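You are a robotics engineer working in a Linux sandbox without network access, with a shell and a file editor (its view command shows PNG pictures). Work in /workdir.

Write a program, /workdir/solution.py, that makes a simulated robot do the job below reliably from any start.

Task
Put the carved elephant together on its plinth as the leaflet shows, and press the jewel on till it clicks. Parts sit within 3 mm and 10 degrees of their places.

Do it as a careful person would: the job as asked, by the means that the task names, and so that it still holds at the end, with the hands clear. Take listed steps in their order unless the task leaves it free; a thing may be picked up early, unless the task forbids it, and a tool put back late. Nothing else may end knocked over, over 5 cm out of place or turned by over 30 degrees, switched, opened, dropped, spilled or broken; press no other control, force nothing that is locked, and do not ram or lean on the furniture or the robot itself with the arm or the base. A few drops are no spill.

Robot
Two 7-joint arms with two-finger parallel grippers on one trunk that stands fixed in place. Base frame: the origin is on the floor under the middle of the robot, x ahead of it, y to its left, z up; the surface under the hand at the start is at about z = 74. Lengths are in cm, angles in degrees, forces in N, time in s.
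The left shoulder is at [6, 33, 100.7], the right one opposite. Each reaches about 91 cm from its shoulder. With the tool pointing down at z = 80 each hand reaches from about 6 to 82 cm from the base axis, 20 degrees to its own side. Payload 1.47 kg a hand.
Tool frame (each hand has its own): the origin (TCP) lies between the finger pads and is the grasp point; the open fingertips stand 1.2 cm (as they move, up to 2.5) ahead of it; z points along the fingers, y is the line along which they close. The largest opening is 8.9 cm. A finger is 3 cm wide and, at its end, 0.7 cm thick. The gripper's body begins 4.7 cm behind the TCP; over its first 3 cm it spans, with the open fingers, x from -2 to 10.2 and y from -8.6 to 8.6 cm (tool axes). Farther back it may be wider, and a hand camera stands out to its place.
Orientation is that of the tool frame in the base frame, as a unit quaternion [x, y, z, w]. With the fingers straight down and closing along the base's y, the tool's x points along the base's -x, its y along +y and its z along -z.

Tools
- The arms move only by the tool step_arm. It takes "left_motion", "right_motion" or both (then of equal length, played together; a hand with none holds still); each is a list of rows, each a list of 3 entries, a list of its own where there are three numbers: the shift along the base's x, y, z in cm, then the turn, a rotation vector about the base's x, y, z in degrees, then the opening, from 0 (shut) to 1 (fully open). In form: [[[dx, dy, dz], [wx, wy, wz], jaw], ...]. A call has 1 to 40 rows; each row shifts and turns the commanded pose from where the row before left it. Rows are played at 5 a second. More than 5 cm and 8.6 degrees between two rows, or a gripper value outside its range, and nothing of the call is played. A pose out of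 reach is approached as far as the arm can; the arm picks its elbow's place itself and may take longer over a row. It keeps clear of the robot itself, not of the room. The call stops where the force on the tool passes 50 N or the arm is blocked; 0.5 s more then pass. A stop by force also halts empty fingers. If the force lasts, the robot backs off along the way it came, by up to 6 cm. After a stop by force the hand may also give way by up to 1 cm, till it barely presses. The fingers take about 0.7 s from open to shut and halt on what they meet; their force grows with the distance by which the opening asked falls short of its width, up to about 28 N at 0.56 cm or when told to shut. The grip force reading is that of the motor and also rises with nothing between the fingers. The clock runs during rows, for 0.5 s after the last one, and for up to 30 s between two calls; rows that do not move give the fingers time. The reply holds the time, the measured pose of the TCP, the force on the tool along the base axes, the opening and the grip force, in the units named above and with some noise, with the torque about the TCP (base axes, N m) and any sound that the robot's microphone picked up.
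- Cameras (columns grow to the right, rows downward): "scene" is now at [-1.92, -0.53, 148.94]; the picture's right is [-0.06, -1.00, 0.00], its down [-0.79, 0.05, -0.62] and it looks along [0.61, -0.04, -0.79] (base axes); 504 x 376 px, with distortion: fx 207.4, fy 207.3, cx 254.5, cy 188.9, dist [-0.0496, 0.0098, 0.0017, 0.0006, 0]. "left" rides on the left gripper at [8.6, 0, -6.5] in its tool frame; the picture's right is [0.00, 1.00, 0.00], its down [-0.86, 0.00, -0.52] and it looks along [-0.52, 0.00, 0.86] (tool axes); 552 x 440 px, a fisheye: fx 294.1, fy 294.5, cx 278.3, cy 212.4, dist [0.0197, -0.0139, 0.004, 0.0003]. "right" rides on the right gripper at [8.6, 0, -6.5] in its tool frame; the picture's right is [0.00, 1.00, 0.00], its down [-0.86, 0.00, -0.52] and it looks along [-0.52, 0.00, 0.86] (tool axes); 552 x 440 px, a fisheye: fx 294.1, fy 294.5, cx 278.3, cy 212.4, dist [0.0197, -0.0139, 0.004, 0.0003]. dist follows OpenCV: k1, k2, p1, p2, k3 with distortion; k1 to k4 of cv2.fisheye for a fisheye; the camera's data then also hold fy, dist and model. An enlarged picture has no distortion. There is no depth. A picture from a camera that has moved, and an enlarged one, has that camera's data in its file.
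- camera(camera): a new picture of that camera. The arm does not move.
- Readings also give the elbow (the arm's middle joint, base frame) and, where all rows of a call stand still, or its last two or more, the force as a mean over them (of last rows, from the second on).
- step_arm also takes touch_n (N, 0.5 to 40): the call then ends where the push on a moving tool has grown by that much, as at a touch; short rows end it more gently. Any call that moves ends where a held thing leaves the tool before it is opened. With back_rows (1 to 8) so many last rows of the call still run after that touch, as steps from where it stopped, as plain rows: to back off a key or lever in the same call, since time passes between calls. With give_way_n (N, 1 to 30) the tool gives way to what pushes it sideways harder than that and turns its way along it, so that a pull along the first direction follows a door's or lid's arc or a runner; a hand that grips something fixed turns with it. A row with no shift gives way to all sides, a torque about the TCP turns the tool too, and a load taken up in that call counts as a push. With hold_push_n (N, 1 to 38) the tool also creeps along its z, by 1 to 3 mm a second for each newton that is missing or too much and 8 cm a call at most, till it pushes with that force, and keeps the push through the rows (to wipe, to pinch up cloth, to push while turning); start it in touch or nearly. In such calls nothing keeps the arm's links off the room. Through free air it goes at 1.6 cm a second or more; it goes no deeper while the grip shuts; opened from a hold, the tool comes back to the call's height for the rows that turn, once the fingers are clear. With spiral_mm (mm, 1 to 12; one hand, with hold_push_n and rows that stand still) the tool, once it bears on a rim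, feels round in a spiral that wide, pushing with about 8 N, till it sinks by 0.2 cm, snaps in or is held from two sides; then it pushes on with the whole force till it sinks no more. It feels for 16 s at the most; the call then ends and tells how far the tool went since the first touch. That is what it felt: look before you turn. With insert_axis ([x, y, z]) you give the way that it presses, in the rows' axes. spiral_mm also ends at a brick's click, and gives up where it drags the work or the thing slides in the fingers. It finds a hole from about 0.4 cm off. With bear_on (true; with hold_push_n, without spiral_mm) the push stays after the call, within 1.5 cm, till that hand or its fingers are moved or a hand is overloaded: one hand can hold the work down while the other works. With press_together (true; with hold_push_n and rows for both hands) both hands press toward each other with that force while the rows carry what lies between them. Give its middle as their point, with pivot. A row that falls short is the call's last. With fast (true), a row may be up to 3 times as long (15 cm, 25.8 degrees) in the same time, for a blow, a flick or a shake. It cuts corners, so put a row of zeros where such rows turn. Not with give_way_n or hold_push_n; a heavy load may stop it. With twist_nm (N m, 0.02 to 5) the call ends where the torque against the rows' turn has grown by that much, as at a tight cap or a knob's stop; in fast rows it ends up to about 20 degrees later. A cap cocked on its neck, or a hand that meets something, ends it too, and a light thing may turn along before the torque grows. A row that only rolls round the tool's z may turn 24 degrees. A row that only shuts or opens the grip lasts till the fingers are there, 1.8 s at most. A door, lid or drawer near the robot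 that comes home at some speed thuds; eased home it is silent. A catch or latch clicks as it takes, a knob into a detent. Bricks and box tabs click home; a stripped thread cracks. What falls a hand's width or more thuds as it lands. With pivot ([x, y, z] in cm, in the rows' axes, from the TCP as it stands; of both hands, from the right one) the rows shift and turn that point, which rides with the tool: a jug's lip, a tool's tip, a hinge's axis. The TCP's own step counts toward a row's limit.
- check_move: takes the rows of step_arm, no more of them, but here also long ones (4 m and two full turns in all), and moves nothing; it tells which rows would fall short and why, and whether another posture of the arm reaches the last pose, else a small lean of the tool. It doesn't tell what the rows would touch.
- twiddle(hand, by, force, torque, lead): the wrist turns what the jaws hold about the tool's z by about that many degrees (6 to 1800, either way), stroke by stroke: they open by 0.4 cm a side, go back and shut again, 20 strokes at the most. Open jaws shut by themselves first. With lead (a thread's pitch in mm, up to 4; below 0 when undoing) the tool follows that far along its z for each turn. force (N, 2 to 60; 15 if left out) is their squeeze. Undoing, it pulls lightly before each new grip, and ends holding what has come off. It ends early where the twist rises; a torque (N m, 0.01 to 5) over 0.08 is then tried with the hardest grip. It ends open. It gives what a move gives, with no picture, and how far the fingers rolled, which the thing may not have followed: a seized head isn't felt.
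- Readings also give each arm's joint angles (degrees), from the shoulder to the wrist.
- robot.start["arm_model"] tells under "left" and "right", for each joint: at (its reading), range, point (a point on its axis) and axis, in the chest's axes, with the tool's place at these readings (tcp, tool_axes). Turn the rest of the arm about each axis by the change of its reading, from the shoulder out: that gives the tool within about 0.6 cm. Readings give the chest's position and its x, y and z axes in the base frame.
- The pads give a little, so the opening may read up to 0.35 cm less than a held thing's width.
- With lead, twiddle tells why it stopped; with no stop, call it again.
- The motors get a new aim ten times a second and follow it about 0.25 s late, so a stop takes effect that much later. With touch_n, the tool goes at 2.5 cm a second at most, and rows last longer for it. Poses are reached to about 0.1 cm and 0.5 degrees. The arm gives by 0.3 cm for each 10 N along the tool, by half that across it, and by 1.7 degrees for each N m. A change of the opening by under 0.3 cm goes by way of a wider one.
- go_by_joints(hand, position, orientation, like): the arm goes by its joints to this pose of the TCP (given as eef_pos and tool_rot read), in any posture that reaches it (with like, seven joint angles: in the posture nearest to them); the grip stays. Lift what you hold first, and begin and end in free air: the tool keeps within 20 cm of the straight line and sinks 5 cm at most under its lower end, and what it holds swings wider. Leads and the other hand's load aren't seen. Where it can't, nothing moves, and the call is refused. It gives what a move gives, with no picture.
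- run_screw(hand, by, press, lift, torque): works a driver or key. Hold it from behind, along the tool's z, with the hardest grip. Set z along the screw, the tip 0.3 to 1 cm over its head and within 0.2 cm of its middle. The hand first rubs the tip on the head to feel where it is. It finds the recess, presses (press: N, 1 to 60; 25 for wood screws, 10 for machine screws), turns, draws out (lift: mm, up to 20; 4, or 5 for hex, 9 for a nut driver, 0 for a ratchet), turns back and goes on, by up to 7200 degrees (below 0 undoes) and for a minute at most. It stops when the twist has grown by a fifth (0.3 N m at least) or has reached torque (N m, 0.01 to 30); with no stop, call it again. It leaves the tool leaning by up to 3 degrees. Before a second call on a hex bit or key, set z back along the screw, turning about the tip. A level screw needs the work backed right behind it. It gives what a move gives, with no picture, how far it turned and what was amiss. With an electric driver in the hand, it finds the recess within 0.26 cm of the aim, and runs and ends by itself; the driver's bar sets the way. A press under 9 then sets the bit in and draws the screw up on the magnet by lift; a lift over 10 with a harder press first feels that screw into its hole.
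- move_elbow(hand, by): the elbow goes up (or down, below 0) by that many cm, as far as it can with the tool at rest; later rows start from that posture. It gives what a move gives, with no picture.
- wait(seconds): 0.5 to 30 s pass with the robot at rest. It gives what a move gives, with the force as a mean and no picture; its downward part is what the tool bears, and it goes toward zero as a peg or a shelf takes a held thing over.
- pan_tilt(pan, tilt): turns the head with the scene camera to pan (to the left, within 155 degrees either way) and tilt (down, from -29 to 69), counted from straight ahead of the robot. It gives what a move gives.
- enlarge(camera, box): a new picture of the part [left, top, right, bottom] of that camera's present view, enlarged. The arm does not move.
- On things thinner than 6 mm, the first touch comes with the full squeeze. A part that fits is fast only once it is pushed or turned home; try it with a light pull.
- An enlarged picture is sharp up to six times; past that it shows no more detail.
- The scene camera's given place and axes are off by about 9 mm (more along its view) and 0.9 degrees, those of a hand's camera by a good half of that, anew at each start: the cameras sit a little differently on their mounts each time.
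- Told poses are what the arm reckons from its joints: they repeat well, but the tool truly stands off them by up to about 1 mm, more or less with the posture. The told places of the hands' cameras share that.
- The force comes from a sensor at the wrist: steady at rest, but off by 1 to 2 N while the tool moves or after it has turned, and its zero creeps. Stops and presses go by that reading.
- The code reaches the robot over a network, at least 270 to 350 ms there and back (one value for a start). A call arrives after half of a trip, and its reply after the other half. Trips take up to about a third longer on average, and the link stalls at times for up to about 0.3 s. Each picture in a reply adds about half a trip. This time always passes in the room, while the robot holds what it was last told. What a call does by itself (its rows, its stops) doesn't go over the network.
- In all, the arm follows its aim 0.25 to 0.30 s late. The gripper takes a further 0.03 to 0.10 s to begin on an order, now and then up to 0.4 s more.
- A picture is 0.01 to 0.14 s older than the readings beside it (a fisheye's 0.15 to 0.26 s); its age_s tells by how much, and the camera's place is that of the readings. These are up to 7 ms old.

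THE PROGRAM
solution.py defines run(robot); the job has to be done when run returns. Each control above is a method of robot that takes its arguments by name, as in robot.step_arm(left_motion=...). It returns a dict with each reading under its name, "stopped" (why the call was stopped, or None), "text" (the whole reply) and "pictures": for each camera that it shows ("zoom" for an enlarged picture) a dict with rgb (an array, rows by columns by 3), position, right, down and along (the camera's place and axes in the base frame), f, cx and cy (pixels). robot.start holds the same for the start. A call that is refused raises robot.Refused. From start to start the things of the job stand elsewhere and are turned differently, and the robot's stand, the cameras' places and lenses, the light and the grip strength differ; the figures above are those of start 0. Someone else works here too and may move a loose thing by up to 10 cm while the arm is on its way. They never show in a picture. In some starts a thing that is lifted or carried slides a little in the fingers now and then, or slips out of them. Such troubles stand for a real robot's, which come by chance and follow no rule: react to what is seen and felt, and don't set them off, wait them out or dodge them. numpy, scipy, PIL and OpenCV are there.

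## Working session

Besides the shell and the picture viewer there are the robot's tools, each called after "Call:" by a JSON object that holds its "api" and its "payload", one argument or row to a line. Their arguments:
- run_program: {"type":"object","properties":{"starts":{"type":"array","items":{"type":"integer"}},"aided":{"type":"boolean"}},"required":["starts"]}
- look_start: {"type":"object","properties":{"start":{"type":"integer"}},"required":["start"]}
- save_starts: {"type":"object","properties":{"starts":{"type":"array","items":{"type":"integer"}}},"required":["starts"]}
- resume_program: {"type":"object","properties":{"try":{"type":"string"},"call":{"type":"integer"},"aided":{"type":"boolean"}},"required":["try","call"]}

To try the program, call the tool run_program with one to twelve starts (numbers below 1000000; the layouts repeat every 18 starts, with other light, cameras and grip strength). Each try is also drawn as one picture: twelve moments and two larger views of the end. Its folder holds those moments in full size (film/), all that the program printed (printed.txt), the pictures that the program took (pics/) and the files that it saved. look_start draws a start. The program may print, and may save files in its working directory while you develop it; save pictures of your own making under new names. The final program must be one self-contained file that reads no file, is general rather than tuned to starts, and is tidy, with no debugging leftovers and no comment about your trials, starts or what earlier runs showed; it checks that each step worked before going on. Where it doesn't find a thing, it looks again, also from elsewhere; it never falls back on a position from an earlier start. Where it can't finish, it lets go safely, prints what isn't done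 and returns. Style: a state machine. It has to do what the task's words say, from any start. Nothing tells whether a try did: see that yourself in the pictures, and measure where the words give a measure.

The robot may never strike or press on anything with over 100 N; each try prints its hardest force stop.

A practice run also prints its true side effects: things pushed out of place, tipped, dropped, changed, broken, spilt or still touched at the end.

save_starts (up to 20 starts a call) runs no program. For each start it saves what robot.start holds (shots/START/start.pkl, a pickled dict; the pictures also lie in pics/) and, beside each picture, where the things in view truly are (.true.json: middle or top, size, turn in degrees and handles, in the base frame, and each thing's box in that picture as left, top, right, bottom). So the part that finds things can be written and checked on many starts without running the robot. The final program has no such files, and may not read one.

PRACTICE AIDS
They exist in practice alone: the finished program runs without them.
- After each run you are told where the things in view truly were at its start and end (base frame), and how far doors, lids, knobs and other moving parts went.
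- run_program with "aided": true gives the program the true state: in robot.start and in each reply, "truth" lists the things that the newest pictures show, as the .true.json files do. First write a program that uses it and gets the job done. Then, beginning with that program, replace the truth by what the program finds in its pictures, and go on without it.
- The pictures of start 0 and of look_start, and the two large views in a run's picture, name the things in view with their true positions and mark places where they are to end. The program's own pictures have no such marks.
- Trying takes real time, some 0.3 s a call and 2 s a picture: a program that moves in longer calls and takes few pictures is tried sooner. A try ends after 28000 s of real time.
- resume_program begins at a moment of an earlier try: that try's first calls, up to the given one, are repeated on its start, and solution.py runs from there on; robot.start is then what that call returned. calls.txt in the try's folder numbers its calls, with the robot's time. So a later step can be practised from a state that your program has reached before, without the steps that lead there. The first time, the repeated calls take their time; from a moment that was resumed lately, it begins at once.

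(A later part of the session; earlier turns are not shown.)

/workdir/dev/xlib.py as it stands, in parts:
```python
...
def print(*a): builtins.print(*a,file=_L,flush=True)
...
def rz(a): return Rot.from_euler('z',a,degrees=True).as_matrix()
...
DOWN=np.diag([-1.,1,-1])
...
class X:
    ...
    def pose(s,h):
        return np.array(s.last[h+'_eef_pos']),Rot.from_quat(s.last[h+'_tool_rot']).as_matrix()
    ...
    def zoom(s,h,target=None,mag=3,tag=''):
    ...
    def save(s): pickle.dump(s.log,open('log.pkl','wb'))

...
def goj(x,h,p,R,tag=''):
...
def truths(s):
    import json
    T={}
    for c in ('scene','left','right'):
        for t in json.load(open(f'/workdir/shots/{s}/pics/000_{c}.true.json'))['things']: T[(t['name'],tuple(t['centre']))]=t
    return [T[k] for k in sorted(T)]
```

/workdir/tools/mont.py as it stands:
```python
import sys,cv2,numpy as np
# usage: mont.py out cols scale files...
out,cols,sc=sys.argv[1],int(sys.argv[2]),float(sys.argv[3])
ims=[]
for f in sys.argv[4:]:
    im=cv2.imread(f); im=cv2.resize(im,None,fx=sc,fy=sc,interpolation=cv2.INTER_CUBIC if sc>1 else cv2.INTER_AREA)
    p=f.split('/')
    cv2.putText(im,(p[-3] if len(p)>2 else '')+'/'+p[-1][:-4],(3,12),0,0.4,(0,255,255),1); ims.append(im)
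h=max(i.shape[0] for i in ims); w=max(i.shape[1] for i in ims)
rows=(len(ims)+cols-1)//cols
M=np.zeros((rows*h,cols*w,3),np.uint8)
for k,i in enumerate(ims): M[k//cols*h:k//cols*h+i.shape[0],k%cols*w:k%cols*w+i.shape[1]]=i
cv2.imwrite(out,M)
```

```bash
cd /workdir; grep -v -e zoom -e None runs/005_start8/log.txt | cut -c1-200| head -20;  python3 tools/mont.py v/a.png 12 0.28 $(ls runs/005_start8/pics/*zoom.png)
```

```text
goj 1.2s [ 62.   -39.96  89.6 ] [-22.5  30.5   3.7  90.8  32.2  74.2  57.7] 33.5 [62.2, -33.4, 89.46] F [2.5, 1.5, 6.1] w 8.89 0.1 q [-11.0, 27.7, 1.4, 93.2, 25.7, 70.0, 66.7] stopped (right hand): th
goj 3.3s [ 50.2  -36.7   87.82] [-3.400e+00  1.700e+00  1.000e-01  1.306e+02 -5.300e+00  4.750e+01
goj 1.3s [ 50.2  -43.9   87.82] [-15.3   4.6   0.  126.9   4.9  49.7  71.5] 77.5 [52.07, -40.07, 87.97] F [3.2, 9.7, 12.6] w 8.89 0.1 q [-2.2, 7.9, -5.3, 122.1, -3.0, 53.3, 59.6] stopped (right hand):
goj 0.9s [ 50.2  -58.76  88.3 ] [-43.7  30.7   2.5  90.9  24.4  83.6  40.5] 82.2 [52.24, -39.54, 87.8] F [3.0, 2.4, 5.2] w 8.89 0.1 q [-7.3, 8.1, 0.2, 121.9, -3.0, 53.4, 63.2] stopped (right hand): th
goj 0.9s [ 36.16 -48.41  88.06] [-36.  -23.6  -5.6 160.4  46.3  41.7  73.6] 87.5 [50.42, -38.7, 88.65] F [3.7, 2.6, 6.8] w 8.89 0.1 q [-8.9, 3.7, 0.2, 126.1, 4.1, 53.1, 64.5] stopped (right hand): the
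goj 1.2s [ 34.   -37.2   86.62] [-8.000e+00 -2.570e+01 -1.000e-01  1.586e+02 -8.000e-01  5.100e+01
goj 1.4s [ 30.4  -40.8   86.62] [-19.8 -35.1  -0.6 165.4   4.3  51.1  67. ] 112.5 [31.21, -39.41, 86.52] F [3.5, 1.9, 6.0] w 8.89 0.0 q [-16.9, -32.3, 4.6, 163.4, 0.3, 51.6, 63.5] stopped (right hand)
goj 1.0s [ 30.4  -55.66  87.1 ] [-55.6   4.6  -0.  129.3  19.4  76.8  24.7] 117.7 [31.15, -39.57, 86.63] F [3.5, 4.7, 7.5] w 8.89 0.1 q [-20.2, -31.5, 8.6, 162.4, 1.2, 53.0, 64.3] stopped (right hand)
goj 3.6s [ 33.97 -22.8   91.39] [  21.3  -38.7    0.8  161.7   -3.7   48.9 -155.8] 134.6 [34.25, -22.37, 91.09] F [1.3, 0.7, 1.9] w 8.89 0.1 q [20.7, -34.1, 3.6, 158.4, -4.9, 51.2, -123.8] stopped (ri
goj 1.2s [ 39.9  -41.26  90.7 ] [-30.8  -5.1  -1.  135.3  30.6  72.5  43. ] 168.3 [39.93, -35.85, 89.89] F [3.1, 1.8, 5.8] w 8.89 0.0 q [-16.0, -10.4, -0.7, 140.0, 21.5, 64.7, 61.7] stopped (right han
goj 1.9s [43.5  -6.9  89.32] [ 3.400e+01  5.000e+00 -1.000e-01  1.231e+02  2.700e+00  5.520e+01
goj 3.7s [ 47.97 -13.4   88.99] [ 2.620e+01 -4.000e-01  1.000e-01  1.333e+02 -6.200e+00  3.930e+01
goj 2.6s [ 39.86 -21.51  88.06] [ 28.6 -28.9  -7.6 173.4  25.8   3.  145.4] 266.3 [39.92, -21.56, 87.95] F [1.1, 0.5, 2.5] w 8.89 0.0 q [27.0, -28.3, -5.2, 172.7, 29.7, 3.9, 142.2] stopped (right hand
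```

View /workdir/v/a.png

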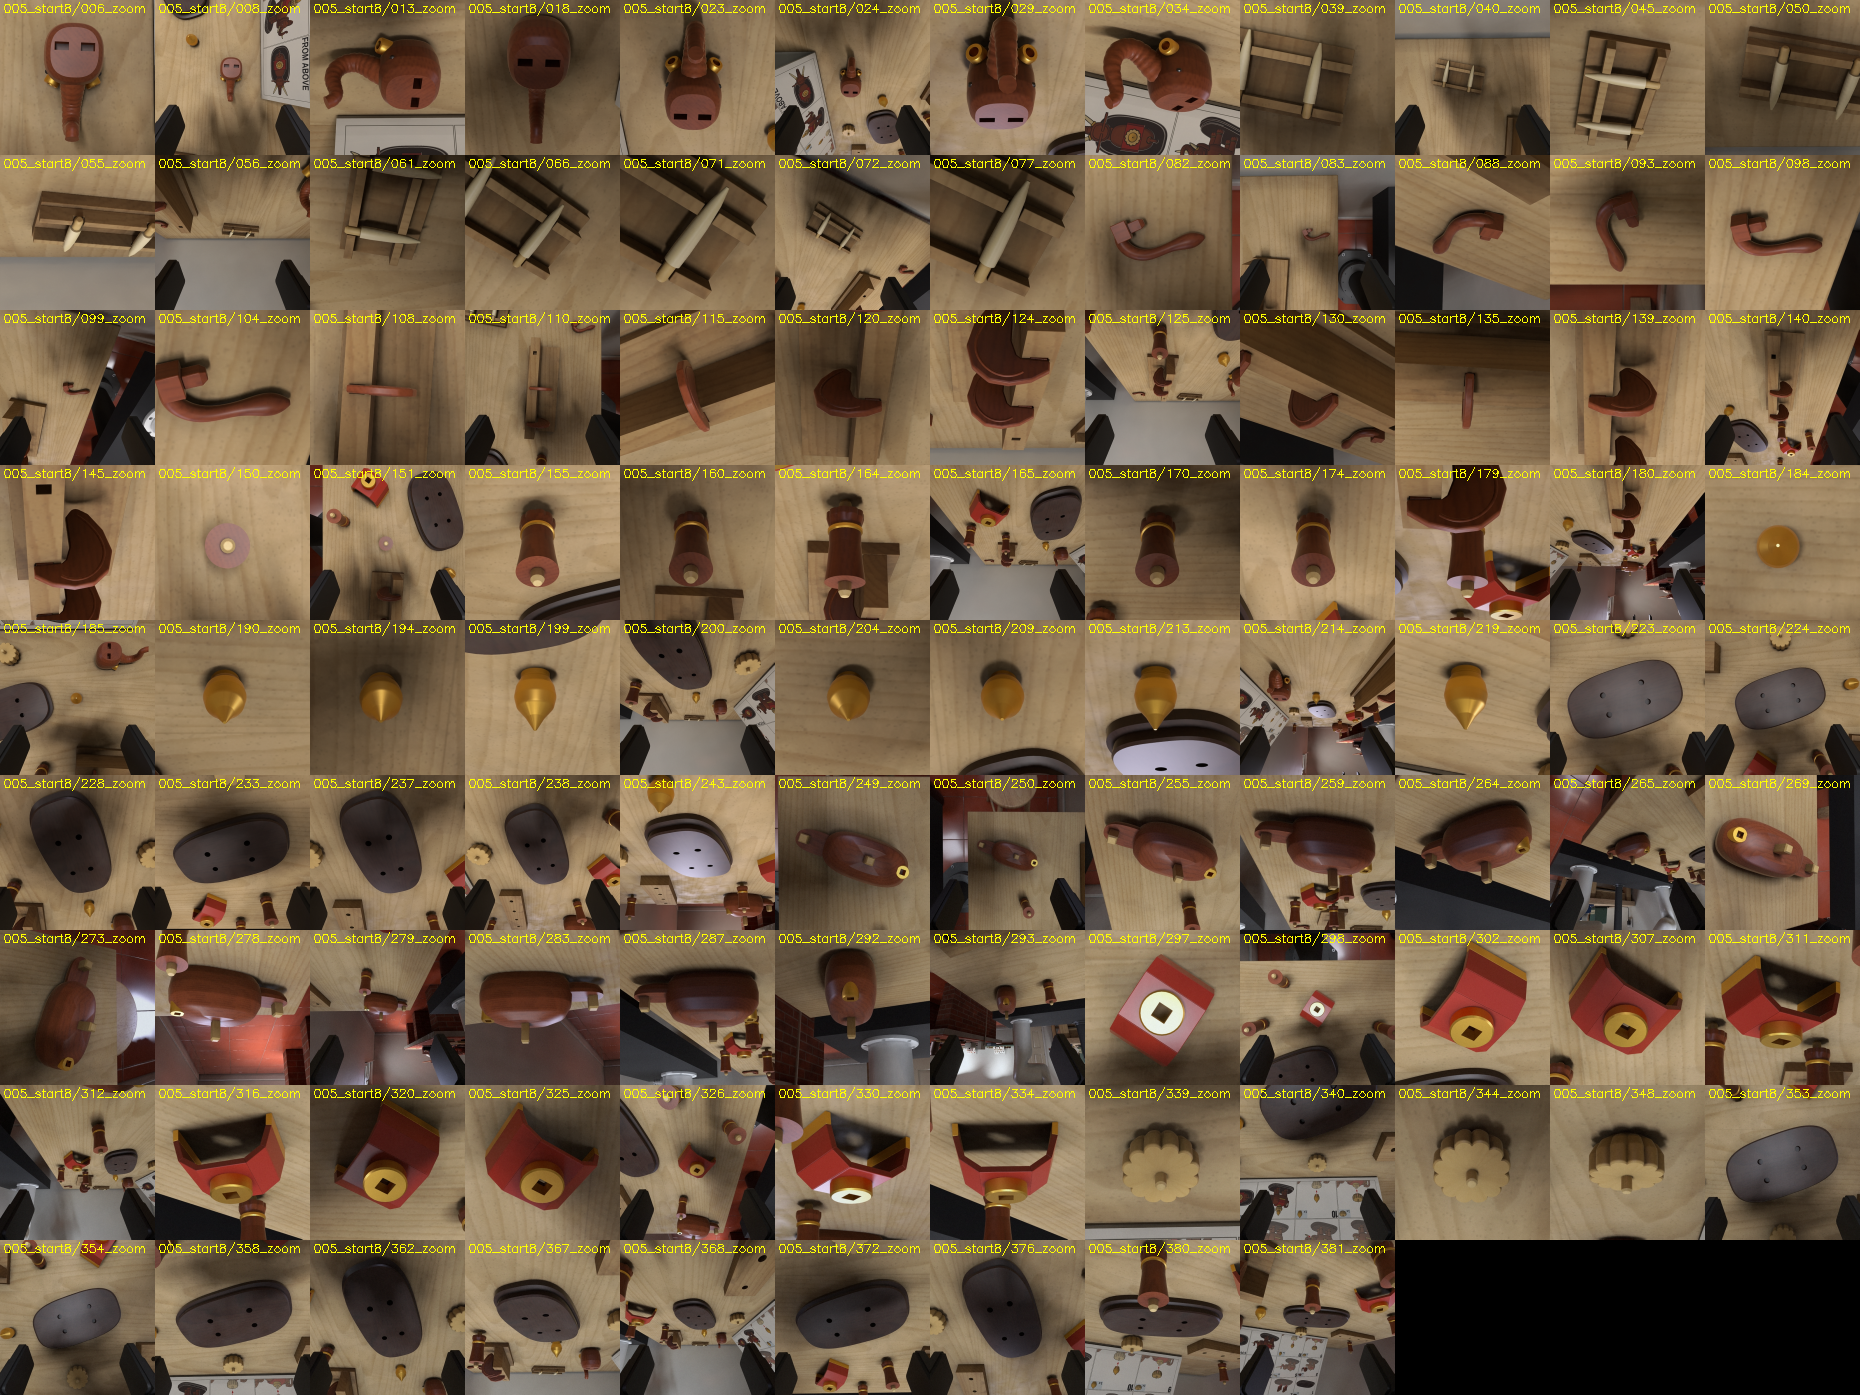

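```bash
cd /workdir; grep -o 'stopped.*' runs/005_start8/log.txt | cut -c1-330 | sort | uniq -c
cat > dev/ba.py <<'EOF'
import sys,pickle,numpy as np,cv2
from scipy.spatial.transform import Rotation as Rot
from scipy.optimize import least_squares
def camof(z): return np.array(z['position'],float),Rot.from_matrix(np.array([z['right'],z['down'],z['along']]).T).as_matrix()
def corr(z,x):
    c,R=camof(z); return c+R@x[:3],R@Rot.from_rotvec(x[3:6]).as_matrix(),x[6] 
def ground(z,uv,x,h):
    c,R,k=corr(z,x); d=np.c_[(uv-[z['cx'],z['cy']])/z['f']/(1+k),np.ones(len(uv))]@R.T
    return c[:2]+d[:,:2]*((h-c[2])/d[:,2])[:,None]
def Hom(z,x,h):
    c,R,k=corr(z,x); K=np.array([[z['f']*(1+k),0,z['cx']],[0,z['f']*(1+k),z['cy']],[0,0,1]])
    return K@R.T@np.array([[1,0,-c[0]],[0,1,-c[1]],[0,0,h-c[2]]])
if __name__=='__main__':
    L=pickle.load(open(sys.argv[1]+'/log.pkl','rb'))
    L=[l for l in L if 'model' not in l['pic'] and l['pic']['along'][2]<-0.6]
    X={'left':np.zeros(7),'right':np.zeros(7)}; h=74.
    for res,sr,pw in ((0.06,25,30),(0.035,6,36)):
        O=[]
        for l in L:
            z=l['pic']; c=ground(z,np.array([[276.,276]]),X[l['hand']],h)[0]; n=int(28/res); o=np.round(c/res-n/2).astype(int)
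            H=Hom(z,X[l['hand']],h)@np.array([[res,0,o[0]*res],[0,res,o[1]*res],[0,0,1]])
            im=cv2.warpPerspective(cv2.GaussianBlur(z['rgb'].astype(np.float32),(0,0),0.8),H,(n,n),flags=cv2.WARP_INVERSE_MAP|cv2.INTER_LINEAR)+1
            g=np.log(im.sum(2)); g=cv2.GaussianBlur(g,(0,0),0.8)-cv2.GaussianBlur(g,(0,0),4)
            a=np.log(im[...,0]/im[...,1]); b=np.log(im[...,1]/im[...,2])
            m=((abs(a-0.2)<0.12)&(abs(b-0.38)<0.17)&(im[...,0]>40)&(abs(g)<0.12)).astype(np.uint8)
            O.append((o,g,cv2.erode(m,np.ones((2*pw+13,2*pw+13),np.uint8),borderValue=0),H))
        M=[]
        for i in range(len(L)):
            for j in range(i):
                (oi,gi,mi,Hi),(oj,gj,mj,Hj)=O[i],O[j]; a=[]
                for v in range(pw+sr,n-pw-sr,pw*3//2):
                    for u in range(pw+sr,n-pw-sr,pw*3//2):
                        U,V=np.array([u,v])+oi-oj
                        if not(pw+sr<U<n-pw-sr-1 and pw+sr<V<n-pw-sr-1 and mi[v,u] and mj[V,U]): continue
                        r=cv2.matchTemplate(gj[V-pw-sr:V+pw+sr+1,U-pw-sr:U+pw+sr+1],gi[v-pw:v+pw+1,u-pw:u+pw+1],cv2.TM_CCOEFF_NORMED)
                        y,x=np.unravel_index(r.argmax(),r.shape)
                        if r.max()<0.6 or min(x,y)==0 or max(x,y)==2*sr: continue
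                        dx=x-sr+0.5*(r[y,x-1]-r[y,x+1])/(r[y,x-1]+r[y,x+1]-2*r[y,x]); dy=y-sr+0.5*(r[y-1,x]-r[y+1,x])/(r[y-1,x]+r[y+1,x]-2*r[y,x])
                        p=Hi@[u,v,1]; q=Hj@[U+dx,V+dy,1]; a.append(np.r_[p[:2]/p[2],q[:2]/q[2]])
                if len(a)>2: M.append((i,j,np.array(a)[::max(1,len(a)//25)]))
        def f(p):
            X={'left':p[:7],'right':p[7:14]}
            return np.concatenate([(ground(L[i]['pic'],a[:,:2],X[L[i]['hand']],p[14])-ground(L[j]['pic'],a[:,2:],X[L[j]['hand']],p[14])).ravel() for i,j,a in M]+[p[:14]*0.01])
        s=least_squares(f,np.r_[X['left'],X['right'],h],loss='soft_l1',f_scale=0.03); p=s.x
        X={'left':p[:7],'right':p[7:14]}; h=p[14]
        print(len(M),len(s.fun),'mad',np.median(abs(s.fun)),'h',h)
        for k in X: print(k,X[k][:3].round(3),np.degrees(X[k][3:6]).round(3),X[k][6].round(4))
    pickle.dump((X,h),open(sys.argv[1]+'/cal.pkl','wb'))
EOF
time python3 dev/ba.py runs/005_start8
```

```text
      3 stopped (right hand): the arm was blocked (forearm on something outside); the commanded pose is now the measured one []
      1 stopped (right hand): the arm was blocked; the commanded pose is now the measured one []
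      1 stopped (right hand): the force on the tool passed its limit at 53 N (the readings are from after the stop); the commanded pose is now the measured one []
      2 stopped (right hand): the force on the tool passed its limit at 57 N (the readings are from after the stop); the commanded pose is now the measured one []
      1 stopped (right hand): the force on the tool passed its limit at 74 N (the readings are from after the stop); the commanded pose is now the measured one []
      1 stopped (right hand): the force on the tool passed its limit at 78 N (the readings are from after the stop); the commanded pose is now the measured one []
36 452 mad 0.013013593360184927 h 73.95382660333142
left [-0.035 -0.537  0.676] [-0.497  0.306  0.668] -0.0116
right [ 0.18  -0.108  0.956] [ 0.033  0.45  -0.133] 0.0002
230 5588 mad 0.027482547846879868 h 73.93981252510103
left [ 0.063 -0.345  0.392] [-0.137  0.079  0.755] 0.0017
right [ 0.162 -0.055  0.992] [ 0.174  0.472 -0.076] -0.0013
real	0m20.274s
user	0m20.763s
sys	0m0.837s
```

```bash
cd /workdir; cat > dev/e4.py <<'EOF'
def run(robot):
    x=X(robot); S=[]
    def grab(r,k): S.append(dict(pic=r['pictures'][k],truth=r.get('truth')))
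    for h in ('left','right'):
        x.zoom(h,x.pose(h)[0]+x.pose(h)[1]@[0,4.8,-0.5],3,'finger'); x.zoom(h,x.pose(h)[0]+x.pose(h)[1]@[0,-4.8,-0.5],3,'finger')
    goj(x,'left',[24,44,108],rz(-90)@DOWN)
    goj(x,'right',[26,-31,108],rz(-90)@DOWN)
    r=robot.pan_tilt(pan=-5,tilt=50); print(r['text'])
    r=robot.camera(camera='scene'); grab(r,'scene'); p=r['pictures']['scene']
    for T in ([75,25,74],[75,-7,74],[75,-38,74],[45,25,74],[45,-7,74],[45,-36,74]):
        d=np.array(T)-p['position']; z=d@p['along']; u=p['cx']+p['f']*(d@p['right'])/z; v=p['cy']+p['f']*(d@p['down'])/z; a=p['f']*22/z
        grab(robot.enlarge(camera='scene',box=[int(u-a),int(v-a*.746),int(u+a),int(v+a*.746)]),'zoom')
    pickle.dump((S,robot.start),open('scene.pkl','wb'))
    x.save()
EOF
cat dev/xlib.py dev/e4.py > solution.py
cat > dev/ortho0.py <<'EOF'
import pickle,numpy as np,cv2,json
out=[]
for s in (0,2,5,8,9,12):
    p=pickle.load(open(f'shots/{s}/start.pkl','rb'))['pictures']['scene']
    X,Y=np.meshgrid(np.arange(120,10,-.25),np.arange(70,-80,-.25),indexing='ij')
    P=(np.stack([X,Y,X*0+74],-1)-p['position'])@np.array([p['right'],p['down'],p['along']]).T
    uv=cv2.projectPoints(P.reshape(-1,3),np.zeros(3),np.zeros(3),np.array([[p['f'],0,p['cx']],[0,p['fy'],p['cy']],[0,0,1]]),np.array(p['dist'],float))[0].reshape(*X.shape,2).astype(np.float32)
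    im=cv2.remap(p['rgb'][...,::-1].copy(),uv[...,0],uv[...,1],cv2.INTER_CUBIC)
    im[::40,::4]=255; im[::4,::40]=255; im[:,280]=(0,255,0); im[280]=(0,255,0); out.append(im)
cv2.imwrite('v/a.png',np.vstack([np.hstack(out[:3]),np.hstack(out[3:])]))
EOF
python3 dev/ortho0.py
```

```text
(no output)
```

View /workdir/v/a.png

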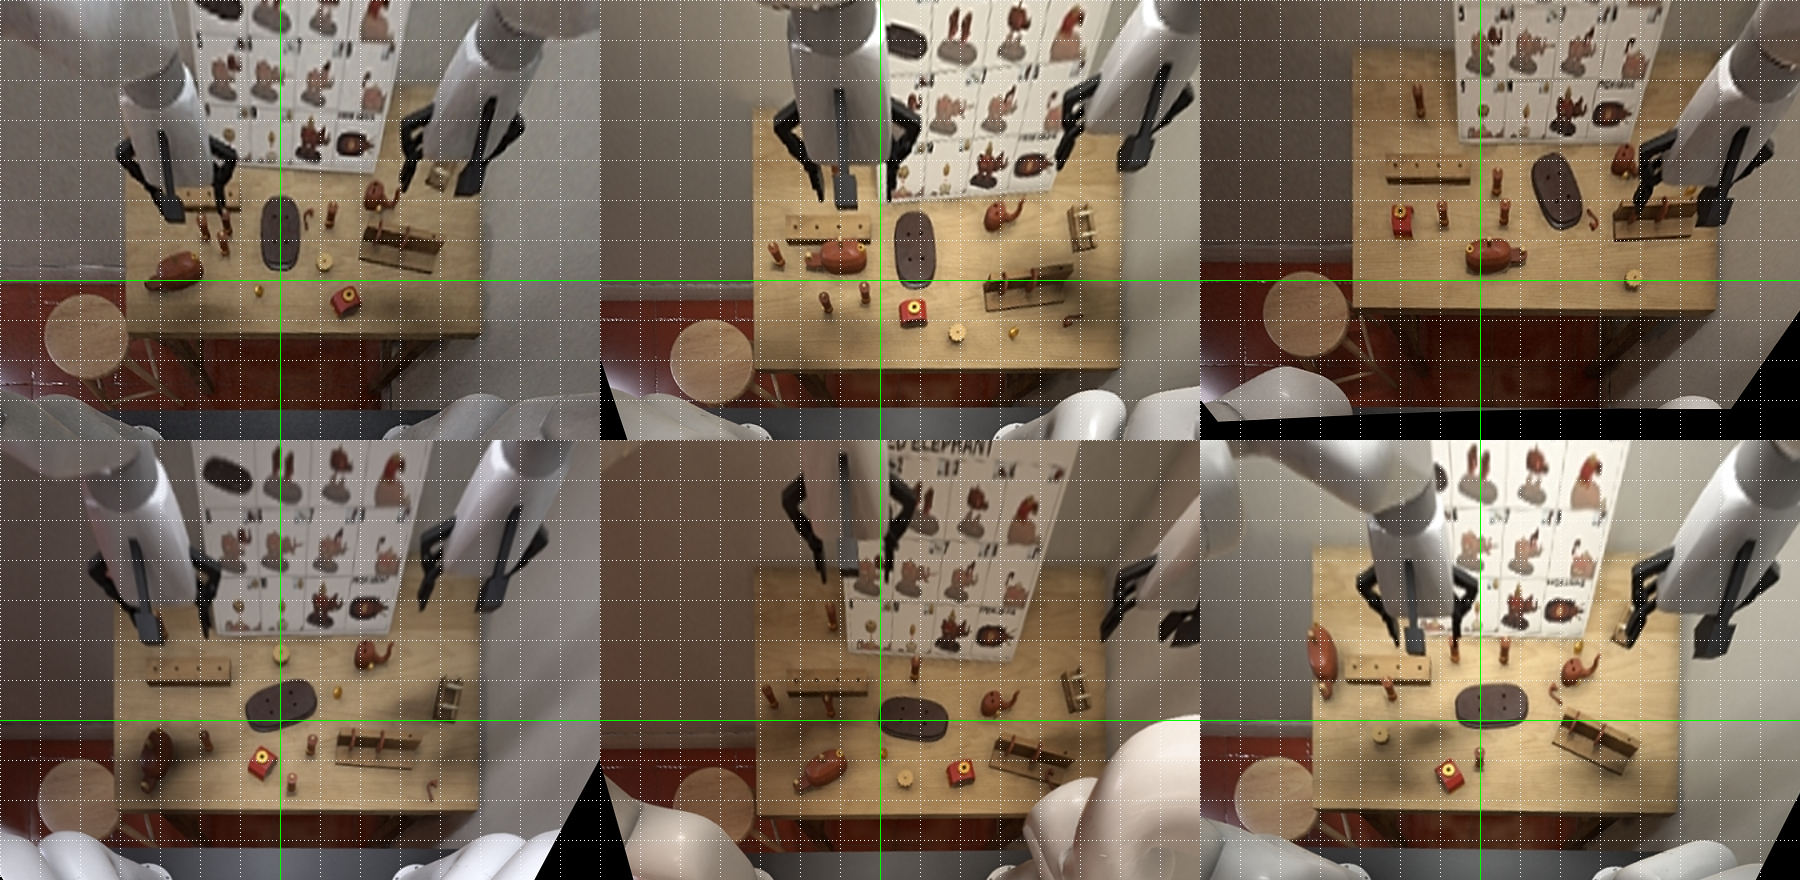

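```bash
cd /workdir
cat > dev/rect.py <<'EOF'
import sys,pickle,numpy as np,cv2,json
sys.path.insert(0,'dev'); from ba import *
L=pickle.load(open('runs/005_start8/log.pkl','rb')); XC,h=pickle.load(open('runs/005_start8/cal.pkl','rb'))
def truths(s):
    T={}
    for c in ('scene','left','right'):
        for t in json.load(open(f'/workdir/shots/{s}/pics/000_{c}.true.json'))['things']: T[(t['name'],tuple(t['centre']))]=t
    return [T[k] for k in sorted(T)]
T=truths(8)
def frame(n,i=0):
    t=[t for t in T if t['name'].endswith(n)][i]; return np.array([*t['centre'][:2],74.]),Rot.from_euler('z',t['yaw'],degrees=True).as_matrix()
def rect(l,o,U,V,ur,vr,s,gain=1.5,XC=XC):
    z=l['pic']; c,R,k=corr(z,XC[l['hand']]); K=np.array([[z['f']*(1+k),0,z['cx']],[0,z['f']*(1+k),z['cy']],[0,0,1]])
    H=K@R.T@np.array([U/s,-V/s,o+U*ur[0]+V*vr[1]-c]).T
    w,hh=int((ur[1]-ur[0])*s),int((vr[1]-vr[0])*s)
    im=cv2.warpPerspective(z['rgb'][...,::-1].copy(),H,(w,hh),flags=cv2.WARP_INVERSE_MAP|cv2.INTER_CUBIC)
    im=(255*(im/255)**(1/gain)).astype(np.uint8)
    for u in np.arange(np.ceil(ur[0]),ur[1]):
        x=int((u-ur[0])*s); im[::3,x]=(255,255,0); cv2.putText(im,'%d'%u,(x+2,12),0,0.45,(255,255,255),1)
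    for v in np.arange(np.ceil(vr[0]+.01),vr[1]):
        y=int((vr[1]-v)*s); im[y,::3]=(255,255,0); cv2.putText(im,'%d'%v,(2,y-2),0,0.45,(255,255,255),1)
    return im
def V(n,i): return [l for l in L if l['tag']==n][i]
def top(n,i,z,ur,vr,s,k=0): o,R=frame(n,k); return rect(V(n,i),o+[0,0,z],R[:,0],R[:,1],ur,vr,s)
def side(n,i,y,ur,vr,s,k=0): o,R=frame(n,k); return rect(V(n,i),o+y*R[:,1],R[:,0],R[:,2],ur,vr,s)
def front(n,i,x,ur,vr,s,k=0): o,R=frame(n,k); return rect(V(n,i),o+x*R[:,0],R[:,1],R[:,2],ur,vr,s)
def rnd(n,i,ur,vr,s,k=0):
    o,R=frame(n,k); d=o-V(n,i)['pic']['position']; u=np.cross(d,[0,0,1]); return rect(V(n,i),o,u/np.linalg.norm(u),R[:,2],ur,vr,s)
def sheet(rows,f):
    R=[np.hstack([np.pad(i,((0,max(j.shape[0] for j in r)-i.shape[0]+4),(0,4),(0,0))) for i in r]) for r in rows]
    cv2.imwrite(f,np.vstack([np.pad(r,((0,0),(0,max(j.shape[1] for j in R)-r.shape[1]),(0,0))) for r in R]))
if __name__=='__main__':
    sheet([[top('head',0,4.8,(-5,5),(-3,3),65),side('head',5,0,(-5,5),(-1,7),65),front('head',4,0,(-3,3),(-1,7),65)],
      [top('body',0,5.5,(-8,8),(-3.5,3.5),56),side('body',7,0,(-8,8),(-1,8.5),56)],
      [top('saddle',0,4.3,(-3,3),(-4,4),55),front('saddle',4,2.3,(-4,4),(-1,6),60),front('saddle',8,-2.3,(-4,4),(-1,6),60),top('tail',0,0.55,(-2.5,2.5),(-3,3),80)]],'v/a.png')
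    sheet([[rnd('leg',3,(-2,2),(-.5,7),75,1),rnd('jewel',3,(-2,2),(-.5,4),100),rnd('cup',2,(-2.5,2.5),(-.5,4),100),top('cup',1,2.2,(-2.5,2.5),(-2.5,2.5),100)],
      [front('ear',7,-.25,(-3,4),(0,8),65),front('ear',3,.25,(-3,4),(0,8),65),top('tusk',1,1.7,(-4,4),(-3,8),48),top('ear_wide',0,5.2,(-10,10),(-4,4),27)]],'v/b.png')
EOF
python3 dev/rect.py
```

```text
Traceback (most recent call last):
  File "/workdir/dev/rect.py", line 37, in <module>
    [front('ear',7,-.25,(-3,4),(0,8),65),front('ear',3,.25,(-3,4),(0,8),65),top('tusk',1,1.7,(-4,4),(-3,8),48),top('ear_wide',0,5.2,(-10,10),(-4,4),27)]],'v/b.png')
                                                                                                               ~~~^^^^^^^^^^^^^^^^^^^^^^^^^^^^^^^^^^^^^
  File "/workdir/dev/rect.py", line 24, in top
    def top(n,i,z,ur,vr,s,k=0): o,R=frame(n,k); return rect(V(n,i),o+[0,0,z],R[:,0],R[:,1],ur,vr,s)
                                    ~~~~~^^^^^
  File "/workdir/dev/rect.py", line 11, in frame
    t=[t for t in T if t['name'].endswith(n)][i]; return np.array([*t['centre'][:2],74.]),Rot.from_euler('z',t['yaw'],degrees=True).as_matrix()
      ~~~~~~~~~~~~~~~~~~~~~~~~~~~~~~~~~~~~~~~^^^
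IndexError: list index out of range
```

View /workdir/v/a.png

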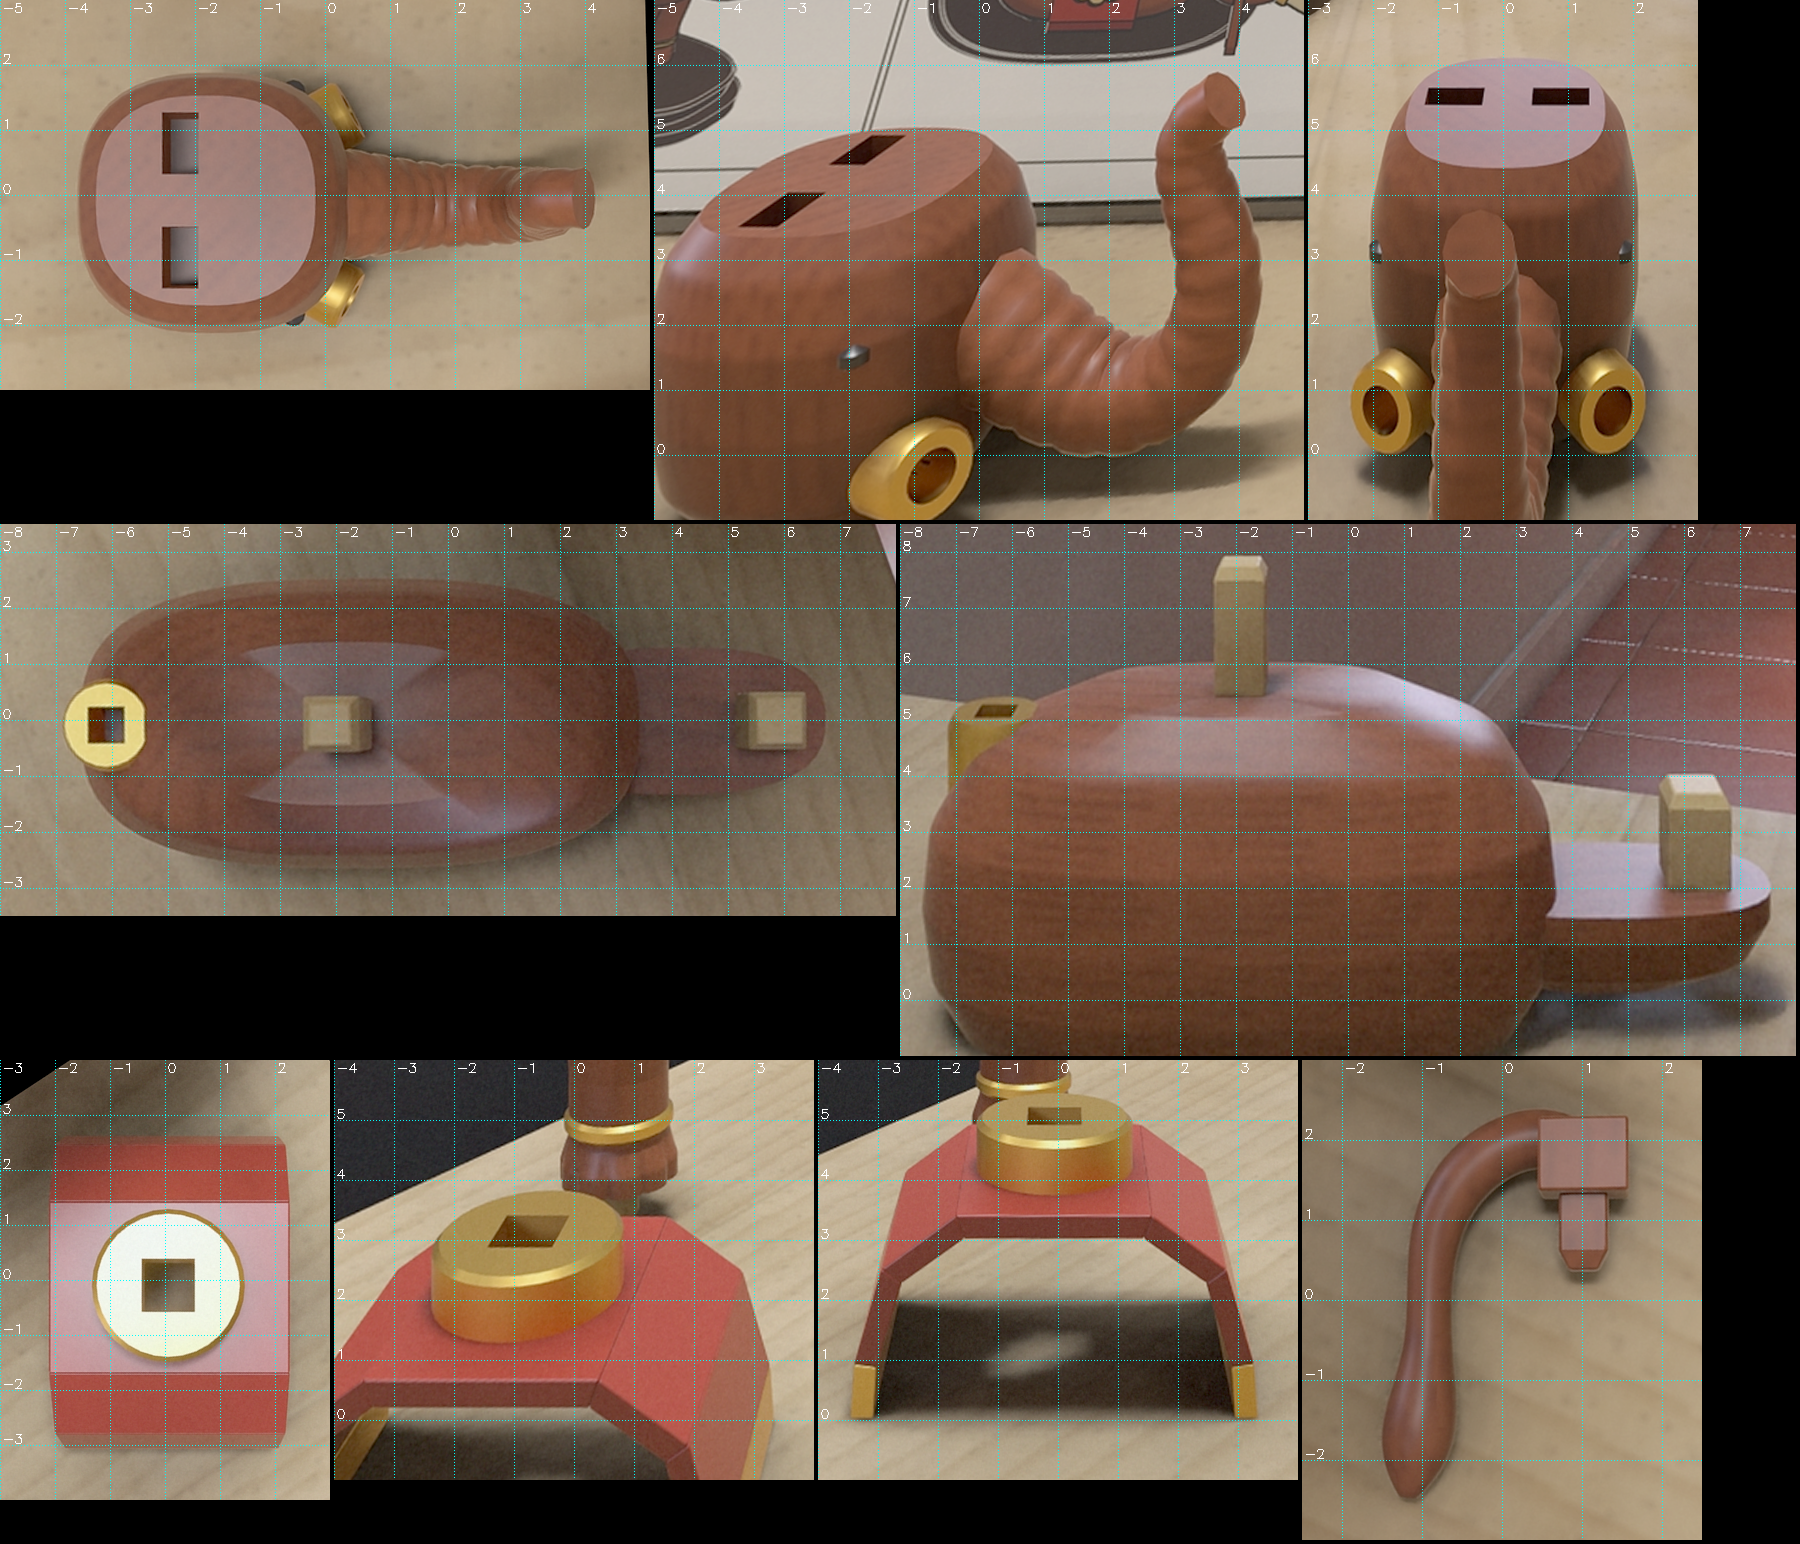

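View /workdir/v/b.png

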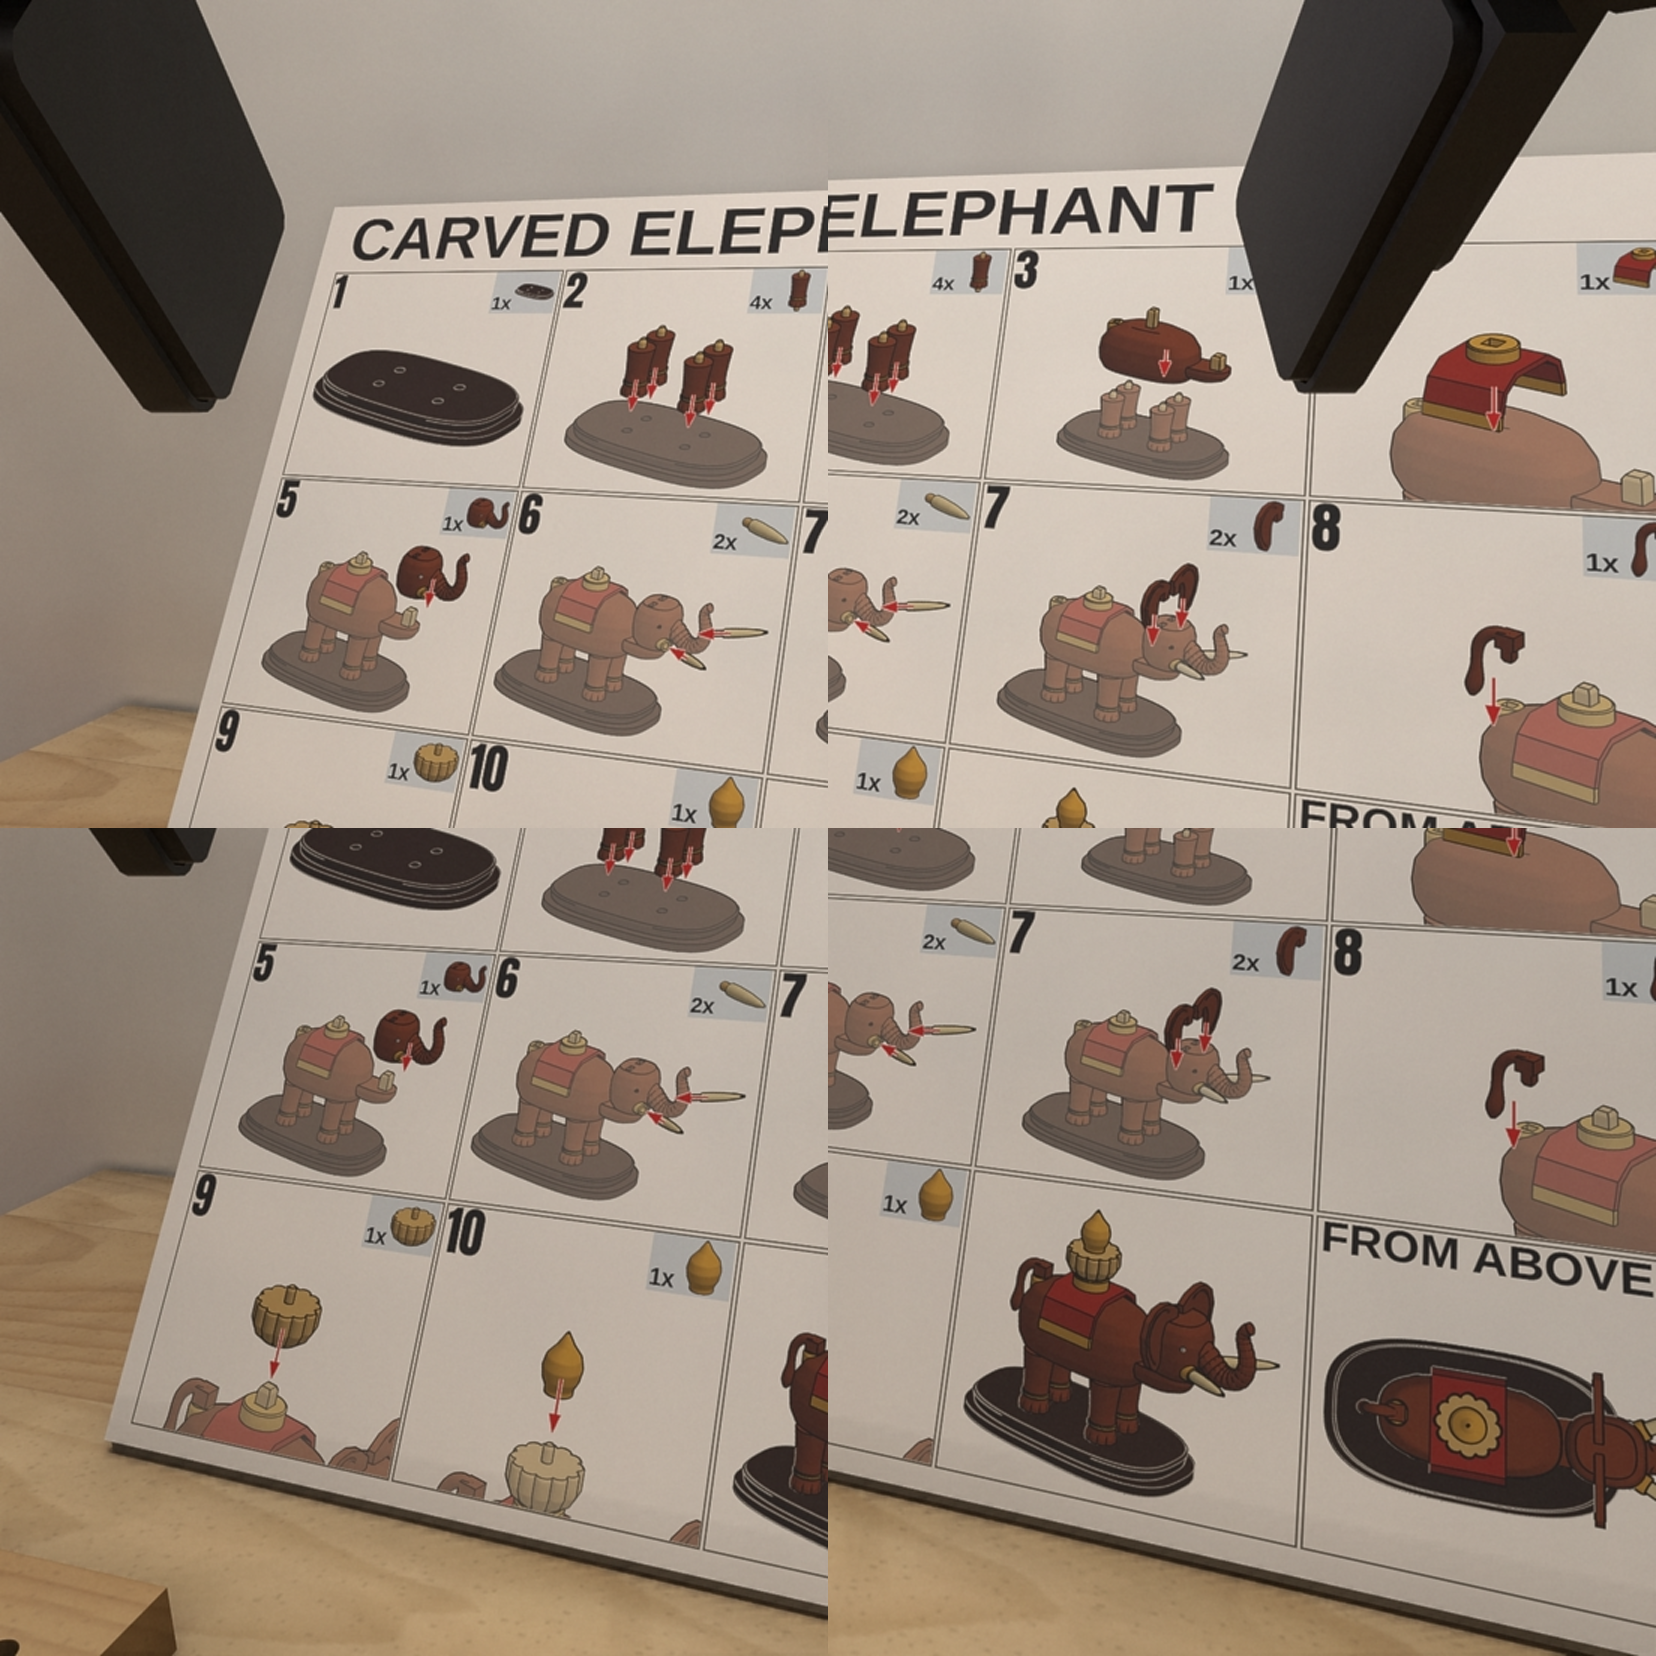

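```bash
cd /workdir; sed -i "s/t\['name'\].endswith(n)\]\[i\]; return np.array/t['name'].endswith(n.split('_')[0])][i]; return np.array/" dev/rect.py; sed -i "s/(-10,10),(-4,4),27/(-17,4),(-4,4),27/" dev/rect.py; python3 dev/rect.py
```

```text
(no output)
```

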